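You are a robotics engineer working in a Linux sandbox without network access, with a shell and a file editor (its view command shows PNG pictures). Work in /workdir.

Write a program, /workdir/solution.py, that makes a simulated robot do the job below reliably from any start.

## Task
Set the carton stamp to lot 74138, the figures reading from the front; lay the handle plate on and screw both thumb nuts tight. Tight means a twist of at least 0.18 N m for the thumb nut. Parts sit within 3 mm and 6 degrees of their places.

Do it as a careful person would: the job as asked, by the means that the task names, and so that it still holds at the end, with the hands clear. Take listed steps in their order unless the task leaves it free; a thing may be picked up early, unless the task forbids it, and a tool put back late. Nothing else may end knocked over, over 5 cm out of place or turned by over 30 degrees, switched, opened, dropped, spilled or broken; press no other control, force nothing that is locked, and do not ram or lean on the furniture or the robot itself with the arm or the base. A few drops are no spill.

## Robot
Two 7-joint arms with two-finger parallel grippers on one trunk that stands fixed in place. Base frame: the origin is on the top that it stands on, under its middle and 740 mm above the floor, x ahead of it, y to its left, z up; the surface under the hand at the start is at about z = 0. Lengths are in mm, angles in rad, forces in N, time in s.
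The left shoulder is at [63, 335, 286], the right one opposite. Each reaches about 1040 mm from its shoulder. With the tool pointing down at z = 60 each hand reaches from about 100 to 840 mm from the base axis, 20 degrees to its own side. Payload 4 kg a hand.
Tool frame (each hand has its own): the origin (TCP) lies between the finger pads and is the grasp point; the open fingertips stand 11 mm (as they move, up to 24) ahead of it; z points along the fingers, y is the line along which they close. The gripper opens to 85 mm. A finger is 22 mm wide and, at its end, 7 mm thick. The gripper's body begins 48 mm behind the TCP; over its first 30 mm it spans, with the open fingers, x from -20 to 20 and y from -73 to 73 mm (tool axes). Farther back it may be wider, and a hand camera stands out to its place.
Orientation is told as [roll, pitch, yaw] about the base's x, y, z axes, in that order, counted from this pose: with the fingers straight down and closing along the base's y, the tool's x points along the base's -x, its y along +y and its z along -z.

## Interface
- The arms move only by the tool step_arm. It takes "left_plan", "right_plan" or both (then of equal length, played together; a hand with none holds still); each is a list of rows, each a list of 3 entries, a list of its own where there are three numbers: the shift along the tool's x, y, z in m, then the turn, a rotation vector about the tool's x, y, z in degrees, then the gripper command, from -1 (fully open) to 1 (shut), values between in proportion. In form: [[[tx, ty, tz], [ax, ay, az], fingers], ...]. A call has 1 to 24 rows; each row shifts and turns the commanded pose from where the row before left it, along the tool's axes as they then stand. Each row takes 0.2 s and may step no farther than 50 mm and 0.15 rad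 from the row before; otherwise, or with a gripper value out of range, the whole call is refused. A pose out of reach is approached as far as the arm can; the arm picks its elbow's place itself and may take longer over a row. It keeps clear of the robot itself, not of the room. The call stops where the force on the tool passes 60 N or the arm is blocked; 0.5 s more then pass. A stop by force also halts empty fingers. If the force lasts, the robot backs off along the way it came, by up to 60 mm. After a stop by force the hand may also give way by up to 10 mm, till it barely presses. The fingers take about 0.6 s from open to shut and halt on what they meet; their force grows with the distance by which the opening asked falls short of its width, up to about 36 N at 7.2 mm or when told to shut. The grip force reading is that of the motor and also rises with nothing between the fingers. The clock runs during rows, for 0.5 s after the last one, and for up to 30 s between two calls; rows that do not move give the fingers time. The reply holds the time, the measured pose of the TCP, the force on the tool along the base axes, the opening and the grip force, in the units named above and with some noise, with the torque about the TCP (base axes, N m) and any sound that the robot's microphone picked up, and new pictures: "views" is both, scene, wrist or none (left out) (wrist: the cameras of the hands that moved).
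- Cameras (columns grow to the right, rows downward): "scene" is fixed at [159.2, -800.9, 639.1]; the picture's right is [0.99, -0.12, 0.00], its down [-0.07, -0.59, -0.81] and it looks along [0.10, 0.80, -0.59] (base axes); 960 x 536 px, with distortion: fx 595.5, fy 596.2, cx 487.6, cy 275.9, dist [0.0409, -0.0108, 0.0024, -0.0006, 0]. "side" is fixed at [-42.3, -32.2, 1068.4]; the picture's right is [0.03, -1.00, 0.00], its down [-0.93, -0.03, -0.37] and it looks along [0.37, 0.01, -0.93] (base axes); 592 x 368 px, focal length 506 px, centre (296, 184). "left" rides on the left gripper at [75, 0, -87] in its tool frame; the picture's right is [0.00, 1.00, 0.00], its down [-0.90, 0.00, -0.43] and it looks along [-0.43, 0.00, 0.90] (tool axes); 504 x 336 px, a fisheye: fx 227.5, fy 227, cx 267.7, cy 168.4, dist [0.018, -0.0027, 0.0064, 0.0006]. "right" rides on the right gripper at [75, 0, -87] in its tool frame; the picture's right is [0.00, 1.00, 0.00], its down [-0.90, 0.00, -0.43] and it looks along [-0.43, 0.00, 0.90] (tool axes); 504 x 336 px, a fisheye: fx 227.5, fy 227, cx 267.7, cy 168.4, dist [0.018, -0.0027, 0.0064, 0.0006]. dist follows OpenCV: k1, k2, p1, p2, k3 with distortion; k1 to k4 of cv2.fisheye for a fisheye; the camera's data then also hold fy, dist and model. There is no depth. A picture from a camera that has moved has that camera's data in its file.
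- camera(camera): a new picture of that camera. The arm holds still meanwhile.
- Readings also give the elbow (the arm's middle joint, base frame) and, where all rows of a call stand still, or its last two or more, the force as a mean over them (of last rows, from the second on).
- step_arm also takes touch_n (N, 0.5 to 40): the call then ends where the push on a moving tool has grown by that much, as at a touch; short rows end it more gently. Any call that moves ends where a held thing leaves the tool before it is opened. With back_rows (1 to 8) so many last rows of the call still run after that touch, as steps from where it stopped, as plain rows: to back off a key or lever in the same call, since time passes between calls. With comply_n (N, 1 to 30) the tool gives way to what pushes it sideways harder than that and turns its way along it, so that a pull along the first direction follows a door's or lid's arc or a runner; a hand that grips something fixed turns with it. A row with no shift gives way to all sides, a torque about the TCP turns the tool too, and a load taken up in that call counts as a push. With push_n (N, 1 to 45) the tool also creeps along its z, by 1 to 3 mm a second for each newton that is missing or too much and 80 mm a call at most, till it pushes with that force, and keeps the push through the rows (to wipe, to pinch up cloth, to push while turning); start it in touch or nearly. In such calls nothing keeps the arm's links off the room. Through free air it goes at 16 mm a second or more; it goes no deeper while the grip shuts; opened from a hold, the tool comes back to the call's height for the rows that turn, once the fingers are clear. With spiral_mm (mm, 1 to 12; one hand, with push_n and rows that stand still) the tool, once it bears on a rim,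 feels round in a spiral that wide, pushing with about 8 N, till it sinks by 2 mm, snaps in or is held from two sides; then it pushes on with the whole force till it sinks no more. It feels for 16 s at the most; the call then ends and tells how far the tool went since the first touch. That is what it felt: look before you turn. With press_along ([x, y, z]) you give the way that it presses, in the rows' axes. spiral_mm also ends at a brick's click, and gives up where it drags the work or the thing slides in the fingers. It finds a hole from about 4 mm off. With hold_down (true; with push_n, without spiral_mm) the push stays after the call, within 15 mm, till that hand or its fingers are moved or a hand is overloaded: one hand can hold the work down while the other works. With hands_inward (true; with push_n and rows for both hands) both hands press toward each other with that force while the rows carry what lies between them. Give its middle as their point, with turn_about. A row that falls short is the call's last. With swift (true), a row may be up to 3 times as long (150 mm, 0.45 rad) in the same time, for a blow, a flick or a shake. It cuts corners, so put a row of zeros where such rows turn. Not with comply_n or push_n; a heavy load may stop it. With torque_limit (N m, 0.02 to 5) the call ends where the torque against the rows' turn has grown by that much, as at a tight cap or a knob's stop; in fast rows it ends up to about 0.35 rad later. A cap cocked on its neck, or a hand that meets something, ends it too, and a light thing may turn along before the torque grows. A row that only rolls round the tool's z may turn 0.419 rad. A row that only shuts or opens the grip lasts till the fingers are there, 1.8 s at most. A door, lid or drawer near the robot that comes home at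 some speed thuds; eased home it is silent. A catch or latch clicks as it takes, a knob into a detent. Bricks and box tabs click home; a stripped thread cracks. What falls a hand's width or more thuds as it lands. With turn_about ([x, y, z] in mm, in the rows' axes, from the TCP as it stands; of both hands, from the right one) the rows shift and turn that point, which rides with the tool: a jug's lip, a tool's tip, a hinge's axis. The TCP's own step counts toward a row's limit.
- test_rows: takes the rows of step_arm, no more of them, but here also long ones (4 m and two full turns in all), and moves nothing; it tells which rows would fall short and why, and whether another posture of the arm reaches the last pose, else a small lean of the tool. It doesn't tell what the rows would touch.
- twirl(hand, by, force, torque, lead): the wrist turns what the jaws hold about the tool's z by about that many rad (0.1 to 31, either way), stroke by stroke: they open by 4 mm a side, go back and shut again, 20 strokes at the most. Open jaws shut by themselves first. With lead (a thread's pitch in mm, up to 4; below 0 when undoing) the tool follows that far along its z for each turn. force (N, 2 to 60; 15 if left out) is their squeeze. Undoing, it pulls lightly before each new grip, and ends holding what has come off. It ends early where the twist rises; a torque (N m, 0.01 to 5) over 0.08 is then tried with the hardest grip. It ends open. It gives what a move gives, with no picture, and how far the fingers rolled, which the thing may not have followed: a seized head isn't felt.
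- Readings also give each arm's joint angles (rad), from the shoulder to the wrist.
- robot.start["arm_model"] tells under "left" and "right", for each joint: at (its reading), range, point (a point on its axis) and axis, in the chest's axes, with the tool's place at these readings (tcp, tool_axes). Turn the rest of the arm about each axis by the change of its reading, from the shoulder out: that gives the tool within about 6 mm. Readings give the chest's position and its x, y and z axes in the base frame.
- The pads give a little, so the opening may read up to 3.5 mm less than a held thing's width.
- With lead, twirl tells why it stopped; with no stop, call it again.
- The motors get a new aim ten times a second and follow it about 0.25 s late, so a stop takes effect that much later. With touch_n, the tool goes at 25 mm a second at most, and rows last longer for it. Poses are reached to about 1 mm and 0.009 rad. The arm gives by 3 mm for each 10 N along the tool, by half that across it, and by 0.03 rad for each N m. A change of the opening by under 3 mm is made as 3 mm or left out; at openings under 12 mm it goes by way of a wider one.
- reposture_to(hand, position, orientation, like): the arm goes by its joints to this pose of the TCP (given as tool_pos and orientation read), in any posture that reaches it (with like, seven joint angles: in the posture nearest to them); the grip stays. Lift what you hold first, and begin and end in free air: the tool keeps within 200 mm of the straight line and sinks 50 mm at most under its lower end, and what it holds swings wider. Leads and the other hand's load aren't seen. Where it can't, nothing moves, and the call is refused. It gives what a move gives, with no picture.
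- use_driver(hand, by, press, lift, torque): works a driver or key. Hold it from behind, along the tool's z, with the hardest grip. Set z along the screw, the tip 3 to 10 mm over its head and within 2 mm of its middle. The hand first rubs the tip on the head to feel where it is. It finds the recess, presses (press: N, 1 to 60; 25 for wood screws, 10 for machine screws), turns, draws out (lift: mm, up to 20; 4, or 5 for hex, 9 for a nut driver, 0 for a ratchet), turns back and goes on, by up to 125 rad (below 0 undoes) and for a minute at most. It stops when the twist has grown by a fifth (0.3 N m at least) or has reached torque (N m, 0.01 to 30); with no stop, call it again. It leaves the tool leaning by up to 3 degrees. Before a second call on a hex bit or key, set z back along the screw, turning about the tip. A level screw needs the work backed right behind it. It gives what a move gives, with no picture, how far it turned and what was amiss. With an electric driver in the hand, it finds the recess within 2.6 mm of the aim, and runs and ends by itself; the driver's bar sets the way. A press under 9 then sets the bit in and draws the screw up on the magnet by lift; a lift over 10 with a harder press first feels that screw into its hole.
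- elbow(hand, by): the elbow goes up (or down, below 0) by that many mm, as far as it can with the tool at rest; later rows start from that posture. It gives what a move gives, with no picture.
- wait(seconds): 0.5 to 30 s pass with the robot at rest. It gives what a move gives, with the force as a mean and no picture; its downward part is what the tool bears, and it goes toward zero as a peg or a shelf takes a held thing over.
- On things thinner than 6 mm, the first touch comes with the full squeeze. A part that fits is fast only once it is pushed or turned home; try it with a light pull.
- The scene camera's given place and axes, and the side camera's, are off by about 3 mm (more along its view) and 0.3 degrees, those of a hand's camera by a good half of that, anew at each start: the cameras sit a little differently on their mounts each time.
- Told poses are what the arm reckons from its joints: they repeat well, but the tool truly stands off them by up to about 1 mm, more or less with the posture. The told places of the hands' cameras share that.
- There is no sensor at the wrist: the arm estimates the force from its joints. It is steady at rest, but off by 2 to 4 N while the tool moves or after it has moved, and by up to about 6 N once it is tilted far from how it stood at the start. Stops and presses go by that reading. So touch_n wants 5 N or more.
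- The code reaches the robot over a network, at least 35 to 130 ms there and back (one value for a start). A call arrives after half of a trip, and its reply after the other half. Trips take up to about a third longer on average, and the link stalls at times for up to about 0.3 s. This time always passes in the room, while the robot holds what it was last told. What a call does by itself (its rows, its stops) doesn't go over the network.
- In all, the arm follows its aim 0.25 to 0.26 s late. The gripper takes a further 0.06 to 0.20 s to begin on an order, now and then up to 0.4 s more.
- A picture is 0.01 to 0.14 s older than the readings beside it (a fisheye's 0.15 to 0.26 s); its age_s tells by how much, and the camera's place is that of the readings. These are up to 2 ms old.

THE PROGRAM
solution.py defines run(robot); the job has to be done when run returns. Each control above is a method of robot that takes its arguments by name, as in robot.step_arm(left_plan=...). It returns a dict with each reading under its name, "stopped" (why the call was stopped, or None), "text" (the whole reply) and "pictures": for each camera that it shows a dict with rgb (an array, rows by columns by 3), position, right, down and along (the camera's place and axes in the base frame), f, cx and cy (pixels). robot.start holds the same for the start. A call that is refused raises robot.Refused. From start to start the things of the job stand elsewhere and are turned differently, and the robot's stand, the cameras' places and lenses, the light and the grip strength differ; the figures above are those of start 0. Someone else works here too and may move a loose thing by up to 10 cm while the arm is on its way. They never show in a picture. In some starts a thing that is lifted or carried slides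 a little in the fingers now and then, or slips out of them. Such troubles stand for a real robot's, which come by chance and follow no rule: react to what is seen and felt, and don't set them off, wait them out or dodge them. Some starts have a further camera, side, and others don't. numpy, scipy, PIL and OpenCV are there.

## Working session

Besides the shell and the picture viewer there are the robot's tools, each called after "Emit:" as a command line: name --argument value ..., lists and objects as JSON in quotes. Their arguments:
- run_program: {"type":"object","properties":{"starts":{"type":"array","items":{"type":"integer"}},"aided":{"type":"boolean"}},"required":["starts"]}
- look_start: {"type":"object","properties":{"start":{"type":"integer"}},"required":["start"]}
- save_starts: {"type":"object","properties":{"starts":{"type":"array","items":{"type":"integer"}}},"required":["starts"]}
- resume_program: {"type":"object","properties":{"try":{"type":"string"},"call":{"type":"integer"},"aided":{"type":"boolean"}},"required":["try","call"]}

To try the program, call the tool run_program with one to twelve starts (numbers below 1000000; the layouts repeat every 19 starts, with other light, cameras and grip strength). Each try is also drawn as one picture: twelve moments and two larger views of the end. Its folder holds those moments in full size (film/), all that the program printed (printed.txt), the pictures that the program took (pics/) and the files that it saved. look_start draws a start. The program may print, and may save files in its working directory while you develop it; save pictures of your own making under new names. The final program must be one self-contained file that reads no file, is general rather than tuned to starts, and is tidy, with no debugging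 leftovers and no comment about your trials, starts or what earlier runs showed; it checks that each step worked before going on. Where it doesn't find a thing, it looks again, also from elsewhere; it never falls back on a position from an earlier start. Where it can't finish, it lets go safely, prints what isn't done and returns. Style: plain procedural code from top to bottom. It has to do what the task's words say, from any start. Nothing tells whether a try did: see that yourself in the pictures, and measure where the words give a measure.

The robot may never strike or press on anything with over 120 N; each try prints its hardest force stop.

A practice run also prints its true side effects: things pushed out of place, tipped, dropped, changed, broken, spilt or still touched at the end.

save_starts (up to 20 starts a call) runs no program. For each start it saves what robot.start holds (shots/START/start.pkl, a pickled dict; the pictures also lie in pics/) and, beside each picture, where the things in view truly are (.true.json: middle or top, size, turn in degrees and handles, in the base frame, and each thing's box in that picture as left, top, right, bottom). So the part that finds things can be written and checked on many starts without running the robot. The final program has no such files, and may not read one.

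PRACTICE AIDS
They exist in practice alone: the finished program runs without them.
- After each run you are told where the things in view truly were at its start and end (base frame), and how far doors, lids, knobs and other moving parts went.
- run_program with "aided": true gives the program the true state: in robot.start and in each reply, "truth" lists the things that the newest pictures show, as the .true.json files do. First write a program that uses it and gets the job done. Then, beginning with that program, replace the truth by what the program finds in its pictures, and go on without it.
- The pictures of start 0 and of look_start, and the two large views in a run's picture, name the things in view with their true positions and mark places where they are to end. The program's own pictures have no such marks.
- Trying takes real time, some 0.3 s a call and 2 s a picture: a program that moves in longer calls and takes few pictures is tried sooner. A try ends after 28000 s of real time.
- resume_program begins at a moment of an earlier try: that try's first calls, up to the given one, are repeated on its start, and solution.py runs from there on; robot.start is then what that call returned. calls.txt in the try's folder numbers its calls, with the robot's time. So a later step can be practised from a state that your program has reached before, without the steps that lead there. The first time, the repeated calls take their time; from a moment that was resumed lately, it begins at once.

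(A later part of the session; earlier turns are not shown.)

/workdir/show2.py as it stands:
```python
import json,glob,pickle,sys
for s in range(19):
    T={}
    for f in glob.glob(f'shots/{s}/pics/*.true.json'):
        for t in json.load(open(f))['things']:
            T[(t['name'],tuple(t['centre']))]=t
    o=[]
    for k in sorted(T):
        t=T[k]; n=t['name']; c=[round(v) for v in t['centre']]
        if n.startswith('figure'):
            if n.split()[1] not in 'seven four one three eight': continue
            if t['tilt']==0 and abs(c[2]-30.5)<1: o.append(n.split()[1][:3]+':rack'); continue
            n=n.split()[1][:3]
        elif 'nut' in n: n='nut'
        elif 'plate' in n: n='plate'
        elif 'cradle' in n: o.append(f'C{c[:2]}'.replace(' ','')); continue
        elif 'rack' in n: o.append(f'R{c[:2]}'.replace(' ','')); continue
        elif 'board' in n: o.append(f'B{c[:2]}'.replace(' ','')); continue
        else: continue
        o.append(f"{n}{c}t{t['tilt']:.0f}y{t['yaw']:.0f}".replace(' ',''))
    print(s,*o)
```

```bash
cd /workdir; cat dev/p5_seek.py dev/p6_handle.py
```

```text
# ---------------------------------------------------------------- finding the things

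COUNTS = dict(plate=1, nut=2, type=8)
LOOK_DISTANCE = dict(plate=230, nut=170, type=170)
SURVEY_HEIGHT = 330


def forget(thing):
    world["things"] = [other for other in world["things"] if other is not thing]


def things_of(kind):
    return [thing for thing in world["things"] if thing["kind"] == kind]


def overview(hand, places, yaw):
    """Views from high above those of the places that the hand can get to."""
    views = []
    set_gap(hand, FULL_GAP)
    for x, y in places:
        tool = pose(about(Z, yaw) @ DOWN, (x, y, SURVEY_HEIGHT))
        cost, _, joints = best_path(hand, tool[None, None], [0])
        if np.isfinite(cost) and hand_clearance(tool[None], FULL_GAP, obstacles(hand))[0] > 15:
            try:
                go(hand, tool[None], joints)
                views.append(snap(hand))
            except Trouble as trouble:
                print(trouble)
    return views


def survey_anew(number):
    """Views of the whole table, from other places each time."""
    views, stagger = [], 45 * (number % 3)
    for hand in sorted(HANDS, key=resting):
        side = 1 if hand == "left" else -1
        rest(OTHER[hand])
        places = [(380 - 110 * ((i + number) % 2), side * (stagger + 130 * i - 40)) for i in range(5)]
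        views += overview(hand, places, side * np.pi / 2 * (1 if number % 2 else -1))
    return [painted(view) for view in views]


def survey():
    """Look over the table with both hands, learn the cameras' colours and mounts, and map the furniture."""
    start, views = state["robot"].start, []
    reach = max(tool_of("left")[1, 3], state["left"]["arm"]["points"][0, 1]) + 100
    world["tall"] = [box(np.eye(4), (0, reach + 50, 500), (3000, 100, 3000))]  # until the walls have been seen
    firsts = {hand: view_of(hand, start["pictures"][hand], tool_of(hand), gap_of(hand)) for hand in HANDS}
    for hand, places, yaw in (("right", [(330, -110), (250, -240), (380, -370), (300, -500)], np.pi / 2),
                              ("left", [(330, 300), (250, 170), (380, 40)], -np.pi / 2)):
        if tool_of(hand)[2, 3] < SURVEY_HEIGHT - 20:
            move(hand, [lifted(state[hand]["aim"], SURVEY_HEIGHT)])
        own = overview(hand, places, yaw) + [firsts[hand]]
        state[hand]["table"] = table_colour(own)
        calibrate(hand, own)
        views += own
    for number in range(1, 4):
        try:
            map_furniture([painted(view) for view in views])
            return views
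        except Trouble as trouble:
            print(trouble)
            views += survey_anew(number)
    raise Trouble("the stamp's cradle, rack, board and leaflet are not all found")


def screens_round(thing):
    """The boxes that may hide a part of a thing."""
    return [part for part in boxes_of([thing]) if box_distance(thing["frame"][:3, 3], *part) < 150]


def bears_out(view, thing):
    """Whether a view shows a thing's edges and paints where its record has them."""
    shape = SHAPES[thing["kind"]]
    quality = align(shape, thing["frame"], [view], (2, 1.5), (1, 1, 1, 0.02, 0.02, 0.02), screens_round(thing))[1]
    paint = paint_score(shape, thing["frame"][None], [view])[0]
    dbg("    agree", thing["kind"], thing["frame"][:3, 3], np.array([quality, paint]))
    return quality > 0.22 and paint > dict(type=-0.35, nut=0.2, plate=-0.2)[thing["kind"]]


def close_views(thing):
    """The newest few near views that show a thing, no two from the same direction."""
    place, chosen = middle(thing), []
    for view in reversed(world["views"]):
        sight = view["camera"][:3, 3] - place
        near = np.linalg.norm(sight) < LOOK_DISTANCE[thing["kind"]] + 65 and showing([view], place, [thing])
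        if near and all(unit(sight) @ unit(other["camera"][:3, 3] - place) < 0.92 for other in chosen):
            chosen.append(view)
    return chosen[:3]


def is_upright(thing):
    return lean(thing["frame"]) < np.radians(50)


def pin_down(thing):
    """Look at a thing from near by until the views agree on its pose; False if they do not."""
    kind, agreed = thing["kind"], False
    for looks in range(5):
        views = close_views(thing)
        for chosen in (views, views[:2])[:max(len(views) - 1, 0)]:
            trial = dict(thing, frame=locate(kind, middle(thing), chosen, [thing])[0])
            world["things"] = [trial if other is thing else other for other in world["things"]]
            agreed = all([bears_out(view, trial) for view in chosen])
            world["things"] = [thing if other is trial else other for other in world["things"]]
            if agreed:
                thing.update(frame=trial["frame"], views=chosen, figure=None)
                break
        if agreed and kind == "type":
            thing["figure"], thing["frame"] = read_figure(thing["frame"], thing["views"])
        if agreed and (kind != "type" or thing["figure"] or not is_upright(thing)) or looks == 4 or (not agreed and looks == 3):
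            return agreed
        world["views"].append(look_at(middle(thing), LOOK_DISTANCE[kind], views, thing["frame"][:3, 2] if agreed else None, [thing]))
    return agreed


def examine(thing):
    """Pin a thing down where it was last seen, or else wherever it has got to near by; False if it is gone."""
    if pin_down(thing):
        return True
    forget(thing)
    place, world["views"] = middle(thing) * [1, 1, 0], []
    for _ in range(2):
        world["views"].append(look_at(place, 340, world["views"]))
    for other in sightings(thing["kind"], world["views"], 2, place):
        thing["frame"] = other["frame"]
        world["things"].append(thing)
        if other["score"] > 0.6 and pin_down(thing):
            return True
        forget(thing)
    return False


def take_stock(views, counts):
    """Find so many more things of each kind in the views, and examine them."""
    candidates = {}
    for kind, count in counts.items():
        candidates[kind] = sightings(kind, views, count + 2)
        world["things"] += candidates[kind][:count]
    for kind, count in counts.items():
        for number, thing in enumerate(candidates[kind]):
            if number >= counts[kind]:
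                if count == 0 or is_taken(middle(thing)):
                    continue
                world["things"].append(thing)
            count -= examine(thing)
            dbg("stock", kind, number, thing["frame"][:3, 3], round(np.degrees(lean(thing["frame"]))), thing.get("figure"), np.array(thing["dbg"]))


# ---------------------------------------------------------------- taking and putting down

HOVER = 50.0


def grasps_of(kind, holds, pitches, offsets):
    """Tool poses in a thing's frame, with the width between the fingers, a cost, and whether the hold is straight from above.

    A hold is a turn of the closing line, its middle, its width and its cost; an offset tells how far the
    fingertips lie aside of and beyond that middle, and what that costs."""
    rows = [(pose(turn @ about(Y, np.radians(pitch)) @ DOWN, centre) @ shift(aside, 0, deep - fingertip(width)),
             width, cost + extra, pitch == 0 and cost == 0 and (aside, deep) == offsets[0][:2])
            for turn, centre, width, cost in holds for pitch in pitches for aside, deep, extra in offsets]
    frames, widths, costs, straight = map(np.array, zip(*rows))
    fits = np.zeros(len(rows), bool)
    for width in set(widths):
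        fits[widths == width] = hand_clearance(shift(0, 0, 500) @ frames[widths == width], width + 3, thing_boxes(dict(kind=kind, frame=shift(0, 0, 500)))) > 0
    return dict(frames=frames[fits], widths=widths[fits], costs=costs[fits], straight=straight[fits])


GRASPS = dict(
    type=grasps_of("type", [(turn @ about(Z, half), *hold) for half in (0, np.pi) for turn, *hold in
                    ((np.eye(3), (0, 0, 10.6), 25.7, 0), (about(Z, np.pi / 2), (0, 0, 10.6), 19.3, 0.1),
                     (np.eye(3), (0, 0, -11), 19.6, 0.8), (about(Z, np.pi / 2), (0, 0, -11), 15.2, 0.8), (about(X, np.pi / 2), (0, 0, 0), 38.8, 1.2))], range(-180, 180, 15),
                   [(0, 3, 0.2), (0, 8, 0), (4, 6, 0.3), (-4, 6, 0.3), (4, 1, 0.7), (-4, 1, 0.7), (0, -2, 1.0)]),
    nut=grasps_of("nut", [(about(Z, i * np.pi / 12), (0, 0, 2), 27.8, 0) for i in range(24)], range(-180, 180, 15),
                  [(0, 6, 0), (0, 3, 0.4), (0, 0, 1.2)]),
    plate=grasps_of("plate", [(about(Z, i * np.pi / 2), (0, 0, 17), 32.0, 0.1 * (i % 2 == 0)) for i in range(4)], range(-105, 106, 15),
                    [(0, 15, 0), (0, 9, 0.3), (5, 9, 0.6), (-5, 9, 0.6)]))
STANCES = dict(type=[(np.eye(3), 0)] + [(about(axis, np.pi / 2), 4) for axis in (X, Y, -X, -Y)],
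               nut=[(np.eye(3), 0), (about(X, np.pi / 2), 6), (about(X, -np.pi / 2), 6)], plate=[(np.eye(3), 0), (about(X, 1.5), 4), (about(X, -1.5), 4)])


def outline_spheres(kind):
    """Points on a thing's edges, as spheres without size."""
    points = SHAPES[kind]["edges"][:, :3]
    return np.pad(points[::len(points) // 70 + 1], ((0, 0), (0, 1)))


def free_stands(thing):
    """Poses in which a thing can be stood on a free part of the table, and their costs."""
    kind, holder = thing["kind"], world["holder"][:3, 3]
    boxes = boxes_of([thing]) + world["tall"] + stand_boxes() + column_boxes("left") + column_boxes("right")
    spots = np.array(list(itertools.product(range(140, 540, 20), range(-480, 481, 20), [5.0])))
    room = np.min([box_distance(spots, *part) for part in boxes], 0)
    costs = (np.linalg.norm(spots - thing["frame"][:3, 3], axis=1) + np.linalg.norm(spots - holder, axis=1)) / 500 - np.minimum(room, 80) / 60
    costs += 1.5 * sum(~in_reach(hand, pose(DOWN, spots + 35 * Z)) for hand in HANDS)
    chosen = []
    for i in np.argsort(costs):
        if room[i] > 42 and all(np.linalg.norm(spots[i] - spots[j]) > 55 for j in chosen):
            chosen.append(i)
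    rows = [(pose(about(Z, yaw) @ turn, spots[i]), costs[i] + extra) for i in chosen[:16] for turn, extra in STANCES[kind]
            for yaw in np.arange(12) * np.pi / 6]
    frames, costs = map(np.array, zip(*rows))
    frames[:, 2, 3] -= lowest(SHAPES[kind], frames)
    clear = clearance(moved_spheres(shift(0, 0, 20) @ frames, outline_spheres(kind)), [(shift(0, 0, 20) @ frame, half) for frame, half in boxes]) > 12
    return frames[clear], costs[clear]


def closed_clearance(tools, widths, spare, boxes):
    """The hand's clearance at tool poses and on the way up from them, with the fingers so much wider than each width."""
    gaps = np.zeros(len(tools))
    for width in np.unique(widths):
        above = pose(place=np.outer((0, 12, 28, HOVER), Z))[:, None] @ tools[widths == width]
        gaps[widths == width] = hand_clearance(above, width + spare, boxes).min(0)
    return gaps


def usable_grasps(hand, thing, straight):
    """The grasps by which a hand can take a thing where it is, with the opening for each."""
    grasps = GRASPS[thing["kind"]]
    tools = thing["frame"] @ grasps["frames"]
    keep = (tools[:, 2, 2] < -0.35) & in_reach(hand, tools) & (grasps["straight"] | (not straight))
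    frames, widths, costs, tools = grasps["frames"][keep], grasps["widths"][keep], grasps["costs"][keep], tools[keep]
    boxes = obstacles(hand, [thing])
    spares = np.array([20, 14, 8])
    gaps = np.minimum([closed_clearance(tools, widths, spare, boxes + thing_boxes(thing)) for spare in spares],
                      closed_clearance(tools, widths, 0, boxes))
    risks = 0.25 * np.maximum(5 - gaps, 0) + 0.04 * (20 - spares[:, None]) + 100 * (gaps < 1)
    costs = costs + risks.min(0) + 0.5 * (np.pi - lean(tools))
    keep = costs < 50
    return frames[keep], widths[keep], (widths + spares[risks.argmin(0)])[keep], costs[keep]


def placing_costs(hand, thing, tools, widths):
    """What it costs to let a thing go at each tool pose; infinite where the hand cannot."""
    boxes = obstacles(hand, [thing])
    gaps = np.minimum(closed_clearance(tools, widths, 0, boxes), closed_clearance(tools, widths, 14, boxes))
    return np.where(gaps > 1.5, 0.2 * np.maximum(8 - gaps, 0), np.inf)


def transfer_path(hand, pick, place, long_way):
    """The way that a hand would take with a thing, in a fixed number of poses."""
    corners = [shift(0, 0, HOVER) @ pick, pick, lifted(pick, 150), lifted(place, 150), shift(0, 0, -20) @ place]
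    legs = [glide(a, b, steps, long_way and steps > 9) for a, b, steps in zip(corners, corners[1:], (1, 3, 22, 4))]
    return np.concatenate([corners[:1], legs[0], legs[1], bowed(hand, legs[2]), legs[3]])


def plan(thing, goals, goal_costs, straight):
    """The best way for one hand to take a thing to one of the goals: hand, grasp, opening, path and posture; or None."""
    options = []
    for hand in HANDS:
        frames, widths, openings, costs = usable_grasps(hand, thing, straight)
        picks, places = thing["frame"] @ frames, goals[:, None] @ frames
        costs = goal_costs[:, None] + costs + 0.5 * (np.pi - lean(places)) + 0.2 * apart(picks, places)[1]
        pairs = np.argwhere((places[..., 2, 2] < -0.35) & in_reach(hand, places))
        pairs = pairs[hand_clearance(places[tuple(pairs.T)], 30, []) > 0] if len(pairs) else pairs
        pairs = pairs[np.argsort(costs[tuple(pairs.T)])][:4000]
        for first in range(0, len(pairs), 400):
            goal, grasp = pairs[first:first + 400].T
            total = costs[goal, grasp] + placing_costs(hand, thing, places[goal, grasp], widths[grasp])
            best = [(i, long_way) for i in np.argsort(total)[:20] if np.isfinite(total[i]) for long_way in (False, True)]
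            if not best:
                continue
            paths = np.array([transfer_path(hand, picks[grasp[i]], places[goal[i], grasp[i]], long_way) for i, long_way in best])
            blocked_ways = hand_clearance(paths[:, 4:-4], 30, obstacles(hand)).min(1) < 8
            cost, index, joints = best_path(hand, paths, [total[i] + 0.5 * long_way + 2 * shut for (i, long_way), shut in zip(best, blocked_ways)])
            if np.isfinite(cost):
                i = best[index][0]
                options.append(dict(cost=cost, hand=hand, grasp=frames[grasp[i]], width=widths[grasp[i]], opening=openings[grasp[i]],
                                    goal=goals[goal[i]], path=paths[index], joints=joints))
                break
    return min(options, key=lambda option: option["cost"], default=None)


def is_holding(hand, thing):
    return thing["width"] - 5 < gap_of(hand) < thing["width"] + 3


def look_in_hand(hand, thing):
    """See how a held thing sits between the fingers now; returns the view."""
    view, kind = painted(snap(hand)), thing["kind"]
    if not is_holding(hand, thing):
        raise Trouble(f"the {kind} has left the fingers")
    axes, before = view["tool"][:3, :3], view["tool"] @ thing["held"]
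    slack = (4, 0.2, 4, 0.15, 0.3, 0.15) if kind == "plate" else (3, 0.2, 3, 0.1 if kind == "nut" else 0.004, 0.15, 0.004)
    pivot = view["tool"] @ shift(0, 0, 12)
    guesses = [pivot @ pose(about(Y, turn), (0, 0, slide)) @ inverse(pivot) @ before for turn in (0, -0.12, 0.12) for slide in (0, 3)]
    fits = [align(SHAPES[kind], guess, [view], (5, 4, 3, 2, 1.5, 1.5), slack, axes=axes) for guess in guesses]
    frame, quality = max(fits, key=lambda fit: fit[1] - 0.01 * apart(fit[0], before)[0] - 0.2 * apart(fit[0], before)[1])
    change = inverse(view["tool"]) @ frame @ inverse(thing["held"])
    dbg("  in hand", kind, (frame[:3, 3] - before[:3, 3]) @ axes, np.degrees(rotvec(change[:3, :3])), round(quality, 2))
    if quality > 0.2:
        thing["held"] = inverse(view["tool"]) @ frame
    thing["frame"] = view["tool"] @ thing["held"]
    state[hand]["load"] = moved_spheres(thing["held"], outline_spheres(kind))
    return view


def take(thing, choice):
    """Take a thing up by a planned grasp, after seeing that it is still where it was."""
    hand, kind = choice["hand"], thing["kind"]
    rest(OTHER[hand])
    set_gap(hand, choice["opening"])
    go(hand, choice["path"], choice["joints"])
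    view = painted(snap(hand))
    world["views"] = [view]
    if not bears_out(view, thing):
        raise Trouble(f"the {kind} is no longer where it was")
    thing["frame"] = refit(kind, [thing["frame"]], [view, view] + thing["views"], [thing])[0]
    tool = thing["frame"] @ choice["grasp"]
    if kind == "nut":
        tool = pose(choice["path"][1][:3, :3], choice["path"][1][:3, 3] + thing["frame"][:3, 3] - (choice["path"][1] @ inverse(choice["grasp"]))[:3, 3])
    move(hand, [shift(0, 0, HOVER - 10) @ tool])
    world["views"] = []
    if follow(hand, [tool], 20, touch_n=10):
        raise Trouble(f"the fingers met something on their way down to the {kind}")
    thing.update(held=inverse(choice["grasp"]), width=choice["width"])
    state[hand]["thing"] = thing
    fingers(hand, 0)
    if not is_holding(hand, thing):
        raise Trouble(f"the fingers did not close on the {kind}")
    forget(thing)
    move(hand, [shift(0, 0, 10) @ tool, shift(0, 0, HOVER) @ tool], 20)
    look_in_hand(hand, thing)


def carry_to(hand, thing, goals, costs):
    """Bring a held thing to a little above the cheapest goal that the arm can get it to; returns that goal."""
    tools = goals @ inverse(thing["held"])
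    costs = costs + 0.5 * (np.pi - lean(tools)) + 0.2 * apart(tools, state[hand]["aim"])[1]
    order = [i for i in np.argsort(costs) if tools[i, 2, 2] < -0.3 and in_reach(hand, tools[i])]
    if order:
        costs[order] += placing_costs(hand, thing, tools[order], np.full(len(order), thing["width"]))
    for i in sorted(order, key=lambda i: costs[i])[:15]:
        way = way_to(hand, np.array([shift(0, 0, 30) @ tools[i], shift(0, 0, -20 * (goals[i, 2, 3] > 45)) @ tools[i]])) if np.isfinite(costs[i]) else None
        if way is not None:
            move(hand, way)
            return goals[i]
    raise Trouble(f"the {hand} hand cannot bring the {thing['kind']} where it is wanted")


def release(hand, rise=HOVER):
    """Open the fingers and draw the hand up."""
    thing = state[hand].pop("thing", None)
    fingers(hand, thing["width"] + 14 if thing else max(gap_of(hand), 40))
    state[hand]["load"] = NO_LOAD
    if thing:
        thing["frame"] = state[hand]["aim"] @ thing["held"]
        forget(thing)
        world["things"].append(thing)
    world["views"] = []
    move(hand, [shift(0, 0, 8) @ state[hand]["aim"], shift(0, 0, rise) @ state[hand]["aim"]], 25)


def stand_down(hand, thing, planned=None):
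    """Stand a held thing on a free part of the table and let it go."""
    goals, costs = free_stands(thing)
    if planned is not None:
        costs = costs - 1.0 * (np.hypot(*apart(goals, planned)) < 0.1)
    goal = carry_to(hand, thing, goals, costs)
    look_in_hand(hand, thing)
    tool = goal @ inverse(thing["held"])
    move(hand, [shift(0, 0, 6) @ tool])
    follow(hand, [shift(0, 0, 0.3) @ tool], 1.5, touch_n=6)
    release(hand)
```

```bash
cd /workdir; cat dev/p7_job.py dev/harness.py build.sh ins.sh; cat dev/off.py
```

```text
# ---------------------------------------------------------------- the steps of the job

def slot_pose(figure, rise):
    """The pose of a figure's type over its slot, its foot so far above the holder's top."""
    return world["holder"] @ shift(SLOT_PITCH * (LOT.index(figure) - 2), 0, 19.4 + rise)


def refit_holder(views, held=None):
    screens = [part for thing in world["things"] + [held] * bool(held) for part in thing_boxes(thing)]
    frame, quality = align(SHAPES["holder"], world["holder"], views, (4, 3, 2, 1.5, 1.5), (3, 3, 0.7, 1e-3, 1e-3, 0.03), screens)
    dbg("  holder", frame[:3, 3], np.degrees(heading(frame[:3, 0])).round(2), round(quality, 2))
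    frame[2, 3] = HOLDER_TOP
    if quality > 0.3:
        world["holder"] = frame
    return frame


def bring(thing, goals):
    """Get a thing into a hand, held straight from above, and over one of the goals; it is stood anew as often as that takes."""
    for _ in range(5):
        choice = plan(thing, goals(thing), np.zeros(len(goals(thing))), True) if len(goals(thing)) else None
        if choice:
            dbg("direct", choice["hand"], choice["cost"], choice["opening"])
            take(thing, choice)
            return choice["hand"], carry_to(choice["hand"], thing, goals(thing), np.zeros(len(goals(thing))))
        stand_anew(thing)
    raise Trouble("no")


def stand_anew(thing):
    goals, costs = free_stands(thing)
    upright = lean(goals) < 0.1
    choice = plan(thing, goals[upright], costs[upright], False) or plan(thing, goals[~upright], costs[~upright], False)
    if not choice:
        raise Trouble(f"no hand can take the {thing['kind']} where it lies")
    dbg("staging", choice["hand"], choice["cost"], choice["opening"], choice["width"], choice["goal"][:3, 3], np.degrees(lean(choice["goal"])),
        np.degrees(np.pi - lean(choice["path"][[1, -1]])))
    take(thing, choice)
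    stand_down(choice["hand"], thing, choice["goal"])
    if not examine(thing):
        raise Trouble("lost")


def set_type(thing):
    hand, _ = bring(thing, lambda thing: slot_pose(thing["figure"], 2)[None] if thing["figure"] else [])
    view = look_in_hand(hand, thing)
    refit_holder([view], thing)
    tool = slot_pose(thing["figure"], 0) @ inverse(thing["held"])
    move(hand, [shift(0, 0, 6) @ tool], 15)
    view = look_in_hand(hand, thing)
    refit_holder([view], thing)
    tool = slot_pose(thing["figure"], 0) @ inverse(thing["held"])
    dbg("  want", tool[:3, 3])
    stopped = follow(hand, [shift(0, 0, 3) @ tool, shift(0, 0, -9) @ tool], 2, touch_n=6)
    dbg("  DEPTH", stopped, tool_of(hand)[:3, 3] - tool[:3, 3])
    if stopped and tool_of(hand)[2, 3] > tool[2, 3] - 6:
        note(hand, state["robot"].step_arm(**{hand + "_plan": [[[0, 0, 0], [0, 0, 0], 1]] * 2}, push_n=8, spiral_mm=3))
        dbg("  DEPTH2", tool_of(hand)[:3, 3] - tool[:3, 3])
    release(hand)
    thing["frame"] = slot_pose(thing["figure"], -21.3)
    view = painted(snap(hand))
    dbg("  seated", bears_out(view, thing), refit("type", [thing["frame"]], [view], [thing])[0][:3, 3] - thing["frame"][:3, 3])
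    thing["done"] = True


def lay_plate(thing):
    hand, goal = bring(thing, lambda thing: world["holder"] @ pose(about(Z, np.array([0, np.pi])), (0, 0, STUD_TOP - HOLDER_TOP + 34)))
    for rise in (6, 2):
        view = look_in_hand(hand, thing)
        tool = goal @ inverse(thing["held"])
        move(hand, [shift(0, 0, rise) @ tool], 15)
    look_in_hand(hand, thing)
    stopped = follow(hand, [shift(0, 0, -27) @ tool], 2, touch_n=6)
    dbg("  DEPTH", stopped, tool_of(hand)[:3, 3] - tool[:3, 3])
    look_in_hand(hand, thing)
    release(hand)
    examine(thing)
    dbg("  plate", thing["frame"][:3, 3], np.degrees(lean(thing["frame"])))


def screw_nut(thing, side):
    hand, goal = bring(thing, lambda thing: world["holder"] @ pose(about(Z, np.arange(24) * np.pi / 12), (side * STUD_SPAN, 0, STUD_TOP - HOLDER_TOP + 9.5)))
    look_in_hand(hand, thing)
    tool = goal @ inverse(thing["held"])
    stopped = follow(hand, [shift(0, 0, 3) @ tool, shift(0, 0, -20) @ tool], 2, touch_n=6)
    dbg("  DEPTH", stopped, tool_of(hand)[:3, 3] - tool[:3, 3])
    look_in_hand(hand, thing)
    for _ in range(3):
        reply = note(hand, state["robot"].twirl(hand=hand, by=12, torque=0.25, lead=1.0))
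        dbg("TWIRL", reply["text"][-600:])
        snap(hand)
    release(hand)
    thing["done"] = True


def run(robot):
    begin(robot)
    take_stock(survey(), COUNTS)
    for _ in range(16):
        loose = [thing for thing in things_of("type") if not thing.get("done")]
        wanted = [thing for thing in loose if thing["figure"] and thing["figure"] in LOT]
        if wanted:
            set_type(wanted[0])
        elif len(loose) > 3:
            stand_anew([thing for thing in loose if not thing["figure"]][0])
    lay_plate(things_of("plate")[0])
    for thing, side in zip(things_of("nut"), (1, -1)):
        screw_nut(thing, side)


# ======== development harness (not part of the final program)
import pickle as _pk, time as _tm, traceback as _tb
np.set_printoptions(precision=2, suppress=True, linewidth=170)
_LOG = []
import builtins as _bi
_F = open('debug.txt', 'w')
def dbg(*a): _bi.print(*a, file=_F, flush=True)
def print(*a):
    dbg('>>', *a); _SAID.append(' '.join(map(str, a)))
_SAID = []
_run, _snap = run, snap
def snap(hand):
    v = _snap(hand)
    _LOG.append(dict(view={k: v[k] for k in ('hand','tool','gap','rgb','focal','centre','dist','camera')}, joints={h: joints_of(h) for h in HANDS}, truth=_W.truth, call=_W.n, time=state["readings"]["time"], tag=_tb.extract_stack()[-2].name))
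    return v
class _W:
    n = 0; truth = None
    def __init__(s, r): s.r = r; s.start = r.start; s.Refused = r.Refused
    def __getattr__(s, name):
        f = getattr(s.r, name)
        def g(**k):
            _W.n += 1
            try: out = f(**k)
            except s.r.Refused as e:
                dbg(f'   [{_W.n}] {name} REFUSED', e); raise
            if 'truth' in out: _W.truth = out['truth']
            if name == 'test_rows':
                if 'short' in out['text']: dbg(f'   [{_W.n}] test', out['text'][:200])
            elif name != 'camera':
                h = k.get('hand') or ('left' if 'left_plan' in k else 'right' if 'right_plan' in k else 'right')
                extra = {a: b for a, b in k.items() if a not in ('left_plan', 'right_plan', 'hand', 'position', 'orientation', 'like')}
                known = ('left_', 'right_', 'chest', 'time', 'left joints', 'right joints', 'head')
                more = [l for l in out['text'].split('\n') if not l.startswith(known)]
                dbg(f'   [{_W.n}] t={out["time"]} {name} {h[0]} {extra or ""} p={out[h + "_tool_pos"]} o={out[h + "_orientation"]} gap={out[h + "_finger_gap"]} F={out[h + "_contact_force"]}', *[m[:260] for m in more])
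            return out
        return g
def run(robot):
    t0 = _tm.time()
    try: _run(_W(robot))
    finally:
        _bi.print('real', round(_tm.time() - t0), 'cpu', round(_tm.process_time()), '|', ' | '.join(_SAID[-2:])[-300:])
        _pk.dump(dict(log=_LOG, start={k: v for k, v in robot.start.items() if k != 'pictures'}, pictures={h: p for h, p in robot.start.get('pictures', {}).items() if h in HANDS}), open('log.pkl', 'wb'))
#!/bin/sh
cd /workdir && cat dev/p[0-9]*.py dev/harness.py > solution.py && python3 -m pyflakes solution.py 2>/dev/null | head; python3 -c "import ast;ast.parse(open('/workdir/solution.py').read())"
#!/bin/sh
# insertion-related lines of a run
grep -A${3:-6} -B${4:-0} "$2" runs/$1/debug.txt | grep -v " wait " | sed 's/the commanded pose now lies on the row.s line, as far along as the tool got//; s/the force on the tool changed by as much as was asked/TOUCH/; s/step_arm //' | tr -s ' ' | cut -c1-${5:-330}
import pickle,glob,sys,numpy as np,cv2,os
np.set_printoptions(precision=2,suppress=True,linewidth=170)
def source(*parts):
    import types
    m=types.ModuleType('sol'); src=''.join(open(f).read() for f in sorted(glob.glob('/workdir/dev/p[0-9]*.py')))
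    open('/tmp/sol.py','w').write(src)
    exec(compile(src,'/tmp/sol.py','exec'),m.__dict__); return m
DATA={int(d.split('start')[1]):d for d in sorted(glob.glob('/workdir/runs/00[67]_start*'))}
def load(s): return pickle.load(open((DATA[s] if isinstance(s,int) else s)+'/log.pkl','rb'))
def truths(L):
    T={}
    for e in L['log']:
        for t in e['truth'] or []:
            if 'yaw' in t: T.setdefault((t['name'],tuple(t['centre'])),t)
    return list(T.values())
def sheet(ims,out,cols,labels=None):
    H=max(i.shape[0] for i in ims);W=max(i.shape[1] for i in ims);o=[]
    for k,i in enumerate(ims):
        if i.ndim==2:i=np.dstack([i]*3)
        i=cv2.copyMakeBorder(np.ascontiguousarray(np.clip(i,0,255).astype(np.uint8)),0,H-i.shape[0]+2,0,W-i.shape[1]+2,0)
        if labels: cv2.putText(i,str(labels[k]),(3,13),0,0.45,(0,255,255),1)
        o.append(i)
    while len(o)%cols:o.append(o[0]*0)
    cv2.imwrite(out,np.vstack([np.hstack(o[i:i+cols]) for i in range(0,len(o),cols)])[:,:,::-1])
def crop(m,v,c,half,size=200):
    eye=v['camera'][:3,3];w=m.unit(np.array(c,float)-eye);r=m.unit(np.cross(v['camera'][:3,1],w));d=np.cross(w,r)
    g=(np.arange(size)+.5)/size*2*half-half
    P=np.array(c)+g[None,:,None]*r+g[:,None,None]*d
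    uv=m.project(v,P).astype(np.float32)
    def to(Q):
        Q=np.asarray(Q)-eye;Q=Q/(Q@w)[...,None]*np.linalg.norm(np.array(c)-eye)
        return np.stack([Q@r,Q@d],-1)/(2*half)*size+size/2-.5
    return cv2.remap(v['rgb'],uv[...,0],uv[...,1],cv2.INTER_CUBIC),to
class Fake:
    def __init__(s,start): s.start=start
def mkview(m,e):
    v=e['view']; J=e.get('joints')
    if J is None:
        P=m.postures(v['hand'],v['tool'][None])[0]
        J={v['hand']:P[np.abs(P[:2,[2,4]]).sum(1).argmin()],m.OTHER[v['hand']]:np.array(m.REST+[0])}
    for h in J: m.state['readings'][h+'_joint angles']=J[h]
    return m.painted(m.view_of(v['hand'],dict(rgb=v['rgb'],f=v['focal'][0],fy=v['focal'][1],cx=v['centre'][0],cy=v['centre'][1],dist=v['dist']),v['tool'],v['gap']))
def views_of(m,L,pick=None):
    """rebuild all views (or those picked) with calibrated mounts"""
    m.begin(Fake(dict(L['start'])))
    for h in m.HANDS:
        es=[e for e in L['log'] if e['view']['hand']==h and e['view']['gap']>84][:3]
        if es:
            m.state[h]['table']=m.table_colour([e['view'] for e in es])
            m.calibrate(h,[mkview(m,e) for e in es])
    for i,e in enumerate(L['log']):
        if pick is None or pick(i,e): e['v']=mkview(m,e)
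    return [e for e in L['log'] if 'v' in e]
def groups(es):
    G={}
    for e in es:
        if 'about' in e: G.setdefault((e['about']['name'],tuple(e['about']['centre'])),[]).append(e)
    return [(g[0]['about'],[e['v'] for e in g]) for g in G.values()]
def draw(m,shape,F,v,half,size=200,centre=None,gamma=0.75,mark=True):
    im,to=crop(m,v,F[:3,3] if centre is None else centre,half,size); im=np.ascontiguousarray((255*(np.clip(im,0,255)/255.)**gamma).astype(np.uint8))
    e=m.seen_edges(shape,F,v,[])
    if mark:
      for p in to(m.carry(F,e[:,:3])): cv2.circle(im,tuple((p*16).round().astype(int)),8,(0,255,0),-1,cv2.LINE_AA,4)
    return im
```

```bash
cd /workdir; cat dev/mock.py; cat /tmp/t7.py; python3 show2.py | head -120; ls runs; ls runs/009_start8
```

```text
"""kinematic mock of the robot with true perception: tests planning and job logic only"""
import sys,time,copy,traceback; sys.path.insert(0,'/workdir/dev')
from off import *
from scipy.spatial.transform import Rotation
WORLDS={}
for i in (0,1): WORLDS.update(pickle.load(open(f'/workdir/dev/worlds{i}.pkl','rb')))
class Refused(Exception): pass
class Mock:
    Refused=Refused
    def __init__(s,m,W,things):
        s.m=m; s.W=W; s.start=dict(W['start']); s.start['pictures']={h:None for h in m.HANDS}
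        s.q={h:np.array(s.start[h+'_joint angles']) for h in m.HANDS}; s.gap={h:85.3 for h in m.HANDS}; s.t=0; s.things=things; s.held={}; s.n=dict(swing=0,snap=0,step=0); s.min=99; s.notes=[]
    def tool(s,h): return s.m.forward(h,s.q[h])[0][0]
    def reply(s,stopped=None,text=''):
        r=dict(stopped=stopped,text=text,time=s.t,pictures={h:None for h in s.m.HANDS})
        for h in s.m.HANDS:
            T=s.tool(h); r[h+'_tool_pos']=T[:3,3].tolist(); r[h+'_orientation']=Rotation.from_matrix(T[:3,:3]@s.m.DOWN).as_euler('xyz').tolist()
            r[h+'_joint angles']=s.q[h].tolist(); r[h+'_finger_gap']=s.gap[h]; r[h+'_contact_force']=[0,0,0]
        return r
    def walk(s,h,rows,do):
        m=s.m; q=s.q[h].copy(); T=s.tool(h); lo,hi=m.state[h]['arm']['range'].T
        for sh,tu,g in rows:
            if do and (np.linalg.norm(sh)>0.0501 or np.linalg.norm(tu)>np.degrees(0.15)): raise Refused('row')
            G=T@m.pose(m.rot(np.radians(tu)),np.array(sh)*1000)
            for P in m.glide(T,G,1+int(np.linalg.norm(sh)/0.05+np.linalg.norm(tu)/8)): q=np.clip(m.converge(h,q[None],P[None],4)[0],lo,hi)
            T=G; d,a=m.apart(m.forward(h,q)[0][0],T)
            if d>2 or a>0.02:
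                if do: s.q[h]=q; s.notes.append('SHORT')
                return False
            if do:
                s.q[h]=q; s.t+=0.2; s.grip(h,g); s.check(h)
        return True
    def check(s,h):
        m=s.m; T=s.tool(h)
        if h in s.held: s.held[h][0]['frame']=T@s.held[h][1]
        B=s.W['world']['tall']+s.W['world']['low']+m.stand_boxes()+m.arm_boxes(m.OTHER[h],s.q[m.OTHER[h]])+[b for t in s.things if not(h in s.held and t is s.held[h][0]) and not t.get('done') for b in m.thing_boxes(t)]
        c=m.hand_clearance(T[None],s.gap[h],B)[0]
        if c<-0.5: s.notes.append(f'HIT{c:.1f}@{T[:3,3].round()}')
    def grip(s,h,g):
        m=s.m; want=42.5*(1-g); T=s.tool(h)
        if h in s.held:
            if want>s.gap[h]+1:
                t=s.held.pop(h)[0]; s.gap[h]=want; p=m.carry(m.inverse(s.W['world']['holder']),t['frame'][None,:3,3])[0]
                if abs(p[0])<85 and abs(p[1])<3:
                    t['frame'][2,3]=dict(type=26.1,plate=77.7,nut=61)[t['kind']]; t['done']=True
            return
        if want<s.gap[h]:
            for t in s.things:
                c=m.spot(t['frame'],(0,0,dict(type=5,nut=2,plate=17)[t['kind']])); l=m.spot(m.inverse(T),c)
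                if abs(l[1])<7 and abs(l[0])<14 and 0<l[2]<36:
                    a=np.abs(T[:3,1]@t['frame'][:3,:3]).argmax(); w=dict(type=(19.3,25.7,38.8)[a],nut=27.8,plate=32)[t['kind']]
                    if want<w: s.gap[h]=w-2; s.held[h]=(t,m.inverse(T)@t['frame']); return
        s.gap[h]=want
    def step_arm(s,left_plan=None,right_plan=None,**o):
        h='left' if left_plan else 'right'; s.n['step']+=1; s.t+=0.6
        assert len(left_plan or right_plan)<=24
        return s.reply(None if s.walk(h,left_plan or right_plan,True) else 'short')
    def test_rows(s,left_plan=None,right_plan=None):
        h='left' if left_plan else 'right'
        return s.reply(text='ok' if s.walk(h,left_plan or right_plan,False) else 'fall short')
    def reposture_to(s,hand,position,orientation,like):
        s.t+=1+np.abs(s.q[hand]-like).max()/0.4; s.n['swing']+=1
        for q in np.linspace(s.q[hand],like,20): s.q[hand]=q; s.check(hand)
        return s.reply()
    def wait(s,seconds): s.t+=seconds; return s.reply()
    def camera(s,camera): s.n['snap']+=1; return s.reply()
    def twirl(s,hand,**k): s.t+=10; s.grip(hand,0.15); return s.reply(text='the twist has reached 0.25')
def rig(m,W,things,verbose):
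    R=Mock(m,W,things); m.dbg=(lambda *a:print('  ',*a)) if verbose else (lambda *a:None); m.print=lambda *a:(R.notes.append(' '.join(map(str,a))),m.dbg('>>',*a))
    m.view_of=lambda hand,p,tool,gap:dict(hand=hand,tool=tool,gap=gap,camera=tool@m.NOMINAL_MOUNT)
    m.painted=lambda v:v; m.table_colour=lambda p:0; m.calibrate=lambda *a:None
    m.map_furniture=lambda v:m.world.update(copy.deepcopy(W['world']))
    def near(kind,p): return min([t for t in things if t['kind']==kind],key=lambda t:np.linalg.norm(m.middle(t)-p))
    m.sightings=lambda kind,views,count,near=None:[dict(kind=kind,frame=t['frame'].copy(),score=1,dbg=0) for t in things if t['kind']==kind and not m.is_taken(m.middle(t))][:count]
    m.locate=lambda kind,p,views,but=():(near(kind,p)['frame'].copy(),.6)
    m.refit=lambda kind,g,views,but=():(near(kind,m.middle(dict(kind=kind,frame=g[0])))['frame'].copy() if kind!='nut' else m.pose(g[0][:3,:3],near(kind,g[0][:3,3])['frame'][:3,3]),.6)
    m.bears_out=lambda v,t:np.linalg.norm(m.middle(near(t['kind'],m.middle(t)))-m.middle(t))<3
    def showing(views,p,but=()):
        o=[]
        for v in views:
            l=m.spot(m.inverse(v['camera']),p)
            if abs(l[0])<1.2*l[2] and -.75*l[2]<l[1]<.35*l[2]: o.append(v)
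        return o
    m.showing=showing
    m.read_figure=lambda F,v:(near('type',F[:3,3])['figure'] if m.lean(F)<.9 else None,F)
    def align(shape,F,views,*a,**k):
        h=views[0]['hand']
        return (R.held[h][0]['frame'].copy() if h in R.held and shape is m.SHAPES[R.held[h][0]['kind']] else F.copy()),.6
    m.align=align
    return R
def shuffle(m,W,things,rng):
    """move some things to random free places"""
    for t in things:
        if rng.random()<0.5 and (t['kind']!='type' or t['figure'] in m.LOT):
            for _ in range(60):
                F=t['frame'].copy(); F[:2,3]+=rng.uniform(-75,75,2)
                turn=m.levelled(F)[:3,:3] if t['kind']!='type' else m.about([m.X,m.Y][rng.integers(2)],rng.choice([0,1,1,2,3])*np.pi/2)
                if t['kind']=='nut': turn=np.eye(3)
                F[:3,:3]=m.about(m.Z,rng.uniform(0,7))@turn; F[2,3]-=m.lowest(m.SHAPES[t['kind']],F)
                B=W['world']['tall']+W['world']['low']+m.stand_boxes()+[m.box(np.eye(4),(60,y,50),(110,110,100)) for y in(330,-330)]+[b for u in things if u is not t for b in m.thing_boxes(u)]
                P=m.carry(F,m.SHAPES[t['kind']]['edges'][:,:3])
                if min(m.box_distance(P,*b).min() for b in B)>8 and F[0,3]>110: t['frame']=F; break
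if __name__=='__main__':
    verbose='-v' in sys.argv
    for a in [a for a in sys.argv[1:] if a[0]!='-']:
        s,seed=(list(map(int,a.split(':')))+[0])[:2]
        m=source(); W=WORLDS[s]; things=copy.deepcopy(W['things'])
        if seed: shuffle(m,W,things,np.random.default_rng(seed*100+s))
        R=rig(m,W,things,verbose); t0=time.time()
        try: m.run(R); res='ran'
        except m.Trouble as e: res='TROUBLE '+str(e)
        except Exception: res=traceback.format_exc()
        print(a,res,'done',sum(bool(t.get('done')) for t in things),f'sim{R.t:.0f} cpu{time.time()-t0:.0f}',R.n,list(dict.fromkeys(R.notes))[:5],flush=True)
import sys; sys.path.insert(0,'dev')
from off import *
L=load(sys.argv[1]); 
if len(sys.argv)==2:
    print(*[f"{i}:{e['call']}:{e['tag'][:9]}" for i,e in enumerate(L['log'])])
else:
    I=list(map(int,sys.argv[2].split(','))); z=sys.argv[3] if len(sys.argv)>3 else 'c'
    ims=[L['log'][i]['view']['rgb'] for i in I]
    if z=='c': ims=[cv2.resize(255*(im[110:270,170:370]/255.)**.7,None,fx=2,fy=2,interpolation=cv2.INTER_CUBIC) for im in ims]
    sheet(ims,'v1.png',4 if z=='c' else 3,I)
0 eig:rack fou:rack one[310,402,13]t90y21 sev[452,289,10]t90y23 thr[217,259,10]t90y177 plate[275,-249,43]t11y172 C[348,-20] B[342,-274] nut[279,-382,11]t42y-65 nut[396,-166,12]t46y-125 R[333,235]
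1 eig:rack fou:rack one[134,154,20]t180y-100 sev[332,325,10]t90y65 thr[374,178,10]t90y129 plate[252,-410,40]t0y161 C[298,-70] B[293,-323] nut[226,-278,16]t0y-74 nut[361,-306,16]t0y115 R[283,185]
2 eig[297,111,10]t90y0 fou:rack one[201,430,20]t180y-11 sev:rack thr:rack plate[230,-191,23]t86y-16 C[248,-20] B[266,-276] nut[251,-388,11]t41y-126 nut[275,-178,16]t0y-87 R[233,235]
3 eig:rack fou[205,263,20]t0y173 one[374,75,10]t85y-127 sev[303,338,10]t90y102 thr:rack plate[335,-351,50]t0y-96 C[298,-70] B[300,-347] nut[226,-261,11]t42y-35 nut[228,-433,16]t0y-98 R[283,185]
4 eig[203,113,20]t37y90 fou:rack one[143,312,13]t90y-75 sev:rack thr[328,152,10]t90y70 plate[331,-442,17]t96y58 C[248,-20] B[248,-313] nut[181,-378,16]t0y21 nut[219,-253,16]t0y78 R[233,235]
5 eig[152,119,10]t90y168 fou[360,106,20]t0y6 one[234,355,13]t90y-11 sev:rack thr[388,130,13]t81y-79 plate[328,-382,48]t10y109 C[298,-70] B[287,-310] nut[246,-313,16]t0y-59 nut[255,-372,16]t0y-172 R[283,185]
6 eig:rack fou[461,150,10]t90y76 one:rack sev[478,196,20]t180y-77 thr[223,270,10]t90y-34 plate[255,-480,15]t86y-179 C[348,-70] B[338,-321] nut[294,-237,16]t0y-171 nut[333,-362,16]t0y-145 R[333,185]
7 eig[208,163,10]t90y-171 fou[481,255,20]t180y-90 one:rack sev:rack thr[208,243,10]t90y-163 plate[406,-255,50]t0y-89 C[348,30] B[371,-255] nut[249,-318,8]t0y101 nut[297,-188,16]t0y91 R[333,285]
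8 eig:rack fou:rack one[293,336,10]t90y85 sev:rack thr:rack plate[287,-409,40]t0y162 C[348,-70] B[332,-346] nut[328,-279,16]t0y88 nut[420,-272,16]t0y71 R[335,187]
9 eig:rack fou[412,246,13]t90y-86 one:rack sev[204,302,13]t81y1 thr:rack plate[332,-353,50]t0y86 C[298,-20] B[307,-311] nut[257,-253,16]t0y-92 nut[365,-208,16]t0y3 R[282,236]
10 eig:rack fou[112,135,13]t90y81 one[255,205,20]t0y68 sev[278,-37,20]t37y90 thr:rack plate[300,-489,40]t0y-124 C[248,-170] B[229,-420] nut[147,-528,8]t0y-108 nut[345,-302,8]t0y-144 R[233,85]
11 eig:rack fou:rack one:rack sev:rack thr:rack plate[345,-217,23]t86y-1 C[298,30] B[288,-225] nut[272,-318,16]t0y55 nut[374,-156,9]t13y-44 R[283,285]
12 eig:rack fou[311,159,20]t0y-49 one[302,350,20]t0y-14 sev[334,238,10]t90y135 thr[180,407,13]t90y2 plate[196,-403,40]t0y-69 C[248,-20] nut[266,-196,13]t48y-106 nut[318,-260,16]t0y108 R[233,235]
13 eig[169,182,10]t90y170 fou:rack one[191,393,10]t90y169 sev:rack thr:rack plate[338,-341,48]t10y-110 C[298,30] B[309,-261] nut[241,-279,16]t0y-156 nut[262,-232,16]t0y-102 R[283,285]
14 eig[213,209,10]t90y4 fou[327,21,20]t0y-85 one[401,325,20]t180y-179 sev:rack thr:rack plate[302,-342,40]t0y-173 C[348,-120] B[342,-417] nut[254,-436,10]t34y-40 nut[428,-283,8]t0y117 R[333,135]
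15 eig:rack fou:rack one[181,221,10]t90y-60 sev[215,-37,19]t37y-90 thr:rack plate[309,-545,46]t9y115 C[248,-170] B[259,-446] nut[149,-507,8]t0y-13 nut[287,-374,16]t0y-107 R[233,85]
16 eig:rack fou[353,191,10]t90y174 one:rack sev:rack thr:rack plate[280,-265,50]t0y-81 C[248,-20] B[246,-271] nut[186,-271,16]t0y26 nut[206,-349,16]t0y-42 R[233,235]
17 eig:rack fou[443,275,10]t90y147 one:rack sev:rack thr:rack plate[392,-307,50]t0y-91 C[348,30] B[341,-261] nut[348,-168,16]t0y-95 nut[414,-163,16]t0y162 R[336,298]
18 eig:rack fou[149,241,10]t90y168 one[266,354,10]t90y73 sev:rack thr:rack plate[324,-415,50]t0y79 C[298,-70] B[303,-373] nut[201,-409,8]t0y-177 nut[267,-316,16]t0y-156 R[285,181]
002_start0
003_start0
004_start0
005_start0
006_start0
006_start2
007_start1
007_start10
007_start11
007_start12
007_start14
007_start15
007_start3
007_start4
007_start5
007_start6
007_start7
007_start9
008_start4
009_start11
009_start17
009_start8
calls.txt
debug.txt
film
film.png
log.pkl
pics
printed.txt
solution.py
```

```bash
cd /workdir; cat runs/009_start8/printed.txt | tail -12; grep -n "DEPTH\|in hand\|direct\|staging\|seated\|holder\|stock\|plate\|>>" runs/009_start8/debug.txt | cut -c1-170 | head -120
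```

```text
  File "solution.py", line 1640, in run
    screw_nut(thing, side)
    ~~~~~~~~~^^^^^^^^^^^^^
  File "solution.py", line 1614, in screw_nut
    hand, goal = bring(thing, lambda thing: world["holder"] @ pose(about(Z, np.arange(24) * np.pi / 12), (side * STUD_SPAN, 0, STUD_TOP - HOLDER_TOP + 9.5)))
                 ~~~~~^^^^^^^^^^^^^^^^^^^^^^^^^^^^^^^^^^^^^^^^^^^^^^^^^^^^^^^^^^^^^^^^^^^^^^^^^^^^^^^^^^^^^^^^^^^^^^^^^^^^^^^^^^^^^^^^^^^^^^^^^^^^^^^^^^^^^^^
  File "solution.py", line 1558, in bring
    stand_anew(thing)
    ~~~~~~~~~~^^^^^^^
  File "solution.py", line 1567, in stand_anew
    raise Trouble(f"no hand can take the {thing['kind']} where it lies")
<run_path>.Trouble: no hand can take the nut where it lies
26:    agree plate [ 287.07 -408.93   40.01] [0.75 0.84]
27:    agree plate [ 287.07 -408.93   40.01] [0.61 0.53]
28:stock plate 0 [ 287.07 -408.93   40.01] 0 None [0.71 0.81 0.71 3.  ]
35:stock nut 0 [ 419.56 -271.73   15.54] 0 None [0.97 1.08 0.72 3.  ]
38:stock nut 1 [ 327.49 -278.82   18.25] 168 None [0.92 1.06 0.64 3.  ]
46:stock type 0 [293.06 336.26   9.7 ] 90 None [0.6  0.55 0.53 3.  ]
54:stock type 1 [370.69 162.19  30.65] 0 4 [0.73 0.33 0.54 3.  ]
58:stock type 2 [300.85 160.02  30.61] 0 3 [0.69 0.36 0.55 3.  ]
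71:stock type 3 [368.07 262.24  30.64] 0 0 [0.7  0.38 0.48 3.  ]
76:stock type 4 [369.61 212.31  30.66] 0 7 [0.72 0.35 0.49 3.  ]
82:stock type 5 [302.2  110.28  30.66] 0 8 [0.66 0.36 0.54 3.  ]
87:stock type 6 [299.33 210.48  30.62] 0 5 [0.69 0.39 0.46 3.  ]
92:stock type 7 [372.11 112.42  30.64] 0 2 [0.7  0.32 0.53 3.  ]
93:direct right 0.6448481487446671 45.7
102:  in hand type [-2.01 -0.01 -0.14] [ 0.01  1.21 -0.01] 0.39
105:  in hand type [-0.74 -0.02  1.15] [ 0.01  0.52 -0.01] 0.49
106:  holder [348.16 -70.01  28.19] -90.1 0.84
109:  in hand type [ 0.47 -0.   -0.93] [ 0.    0.03 -0.  ] 0.47
110:  holder [347.91 -70.15  28.36] -90.0 0.82
113:  DEPTH stopped in row 7 (right hand): the force on the tool changed by as much as was asked; the commanded pose now lies on the row's line, as far along as the tool 
115:  DEPTH2 [ -0.13  -1.21 -21.73]
120:  seated True [ 1.08  7.48 16.3 ]
121:direct right 0.3282548454637734 45.7
130:  in hand type [ 1.89 -0.   -0.64] [ 0.    4.39 -0.  ] 0.45
133:  in hand type [-0.86 -0.02  0.09] [ 0.   -2.05 -0.  ] 0.46
134:  holder [347.11 -70.09  28.15] -90.15 0.89
137:  in hand type [-1.53  0.02  1.  ] [-0.   -1.97  0.  ] 0.57
138:  holder [347.47 -70.45  28.37] -90.07 0.87
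141:  DEPTH None [-0.04  0.24 -9.2 ]
146:  seated True [-0.07  0.54  2.66]
147:direct right 0.3478226873864027 45.7
156:  in hand type [ 0.04 -0.01  1.13] [-0.    1.01  0.  ] 0.49
159:  in hand type [ 0.39 -0.01  0.55] [ 0.    1.73 -0.  ] 0.52
160:  holder [347.46 -70.3   28.15] -90.05 0.78
163:  in hand type [-0.53  0.01 -0.9 ] [-0.01 -1.82  0.01] 0.5
164:  holder [347.5  -70.29  28.11] -90.09 0.7
167:  DEPTH None [-0.18  0.26 -8.41]
172:  seated True [ 1.55  9.03 21.3 ]
173:direct right 0.30982302059298494 45.7
182:  in hand type [ 2.25 -0.   -0.75] [ 0.    3.42 -0.  ] 0.49
185:  in hand type [ 2.39  0.   -2.34] [-0.    2.08  0.  ] 0.47
186:  holder [347.35 -70.17  28.12] -90.03 0.86
189:  in hand type [-2.21 -0.01  1.33] [ 0.   -3.15 -0.  ] 0.58
190:  holder [347.68 -70.37  28.17] -90.11 0.88
193:  DEPTH stopped in row 4 (right hand): the force on the tool changed by as much as was asked; the commanded pose now lies on the row's line, as far along as the tool 
195:  DEPTH2 [  0.4    1.06 -18.16]
200:  seated True [1.42 0.85 5.61]
201:staging right 5.133927207521296 45.7 25.7 [180.   100.     9.65] 89.99999999999999 [0. 0.]
210:  in hand type [-0.25 -0.03 -0.09] [-0.    1.21  0.01] 0.5
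213:  in hand type [-0.35 -0.02  0.07] [-0.01 -1.01  0.01] 0.63
225:staging right 1.192499202067689 45.7 25.7 [180.  100.   19.4] 0.0 [30. 60.]
234:  in hand type [-0.65  0.    1.34] [-0.   -0.56 -0.  ] 0.46
237:  in hand type [ 0.55 -0.01 -0.9 ] [0.   0.62 0.  ] 0.57
249:direct right 1.4257580379769605 45.7
258:  in hand type [-0.45 -0.03  0.39] [0.   0.35 0.  ] 0.48
262:  in hand type [ 0.77 -0.   -0.09] [ 0.    2.35 -0.  ] 0.57
263:  holder [348.09 -70.33  28.15] -90.01 0.87
266:  in hand type [-0.44 -0.01  0.16] [ 0.   -1.06 -0.  ] 0.53
267:  holder [347.9  -70.62  28.13] -89.97 0.87
270:  DEPTH None [-0.66  0.16 -8.28]
275:  seated True [-0.02  2.22  0.19]
276:staging right 1.3063886696561953 52.0 32.0 [ 220. -140.   32.] 8.537736462515939e-07 [15. 15.]
279:    agree plate [ 287.07 -408.93   40.01] [0.68 0.87]
285:  in hand plate [-0.22 -0.01  1.21] [-0.02  0.47 -0.07] 0.62
288:  in hand plate [ 0.05 -0.01 -0.33] [0.04 0.26 0.08] 0.54
297:    agree plate [ 220.05 -139.89   32.  ] [0.61 0.68]
298:    agree plate [ 220.05 -139.89   32.  ] [0.66 0.82]
299:direct right 1.0803211165303872 52.0
302:    agree plate [ 220.05 -139.89   32.  ] [0.55 0.78]
308:  in hand plate [0.51 0.   0.78] [ 0.21 -0.41  0.21] 0.47
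311:  in hand plate [-0.06  0.01  0.22] [ 0.01  0.2  -0.08] 0.55
314:  in hand plate [ 0.22 -0.   -0.23] [ 0.05 -0.43  0.02] 0.59
317:  in hand plate [-0.07 -0.01  0.13] [ 0.05 -0.07  0.02] 0.58
319:  DEPTH None [ -0.03   0.37 -24.07]
321:  in hand plate [ 0.11  0.   -0.21] [-0.3  -0.09 -0.12] 0.56
328:    agree plate [348.05 -70.14  77.99] [0.66 0.79]
329:    agree plate [348.05 -70.14  77.99] [0.7  0.64]
330:  plate [348.05 -70.14  77.99] 0.31911838079785804
331:direct right 0.5760772797557682 47.8
340:  in hand nut [-0.26 -0.    0.26] [-0.14 -0.26 -0.  ] 0.73
343:  in hand nut [-0.36  0.01  0.81] [-0.12  0.34  0.02] 0.68
345:  DEPTH stopped in row 23 (right hand): the force on the tool changed by as much as was asked; the commanded pose now lies on the row's line, as far along as the tool
347:  in hand nut [ 0.12  0.   -0.02] [ 0.12  0.15 -0.  ] 0.77
```

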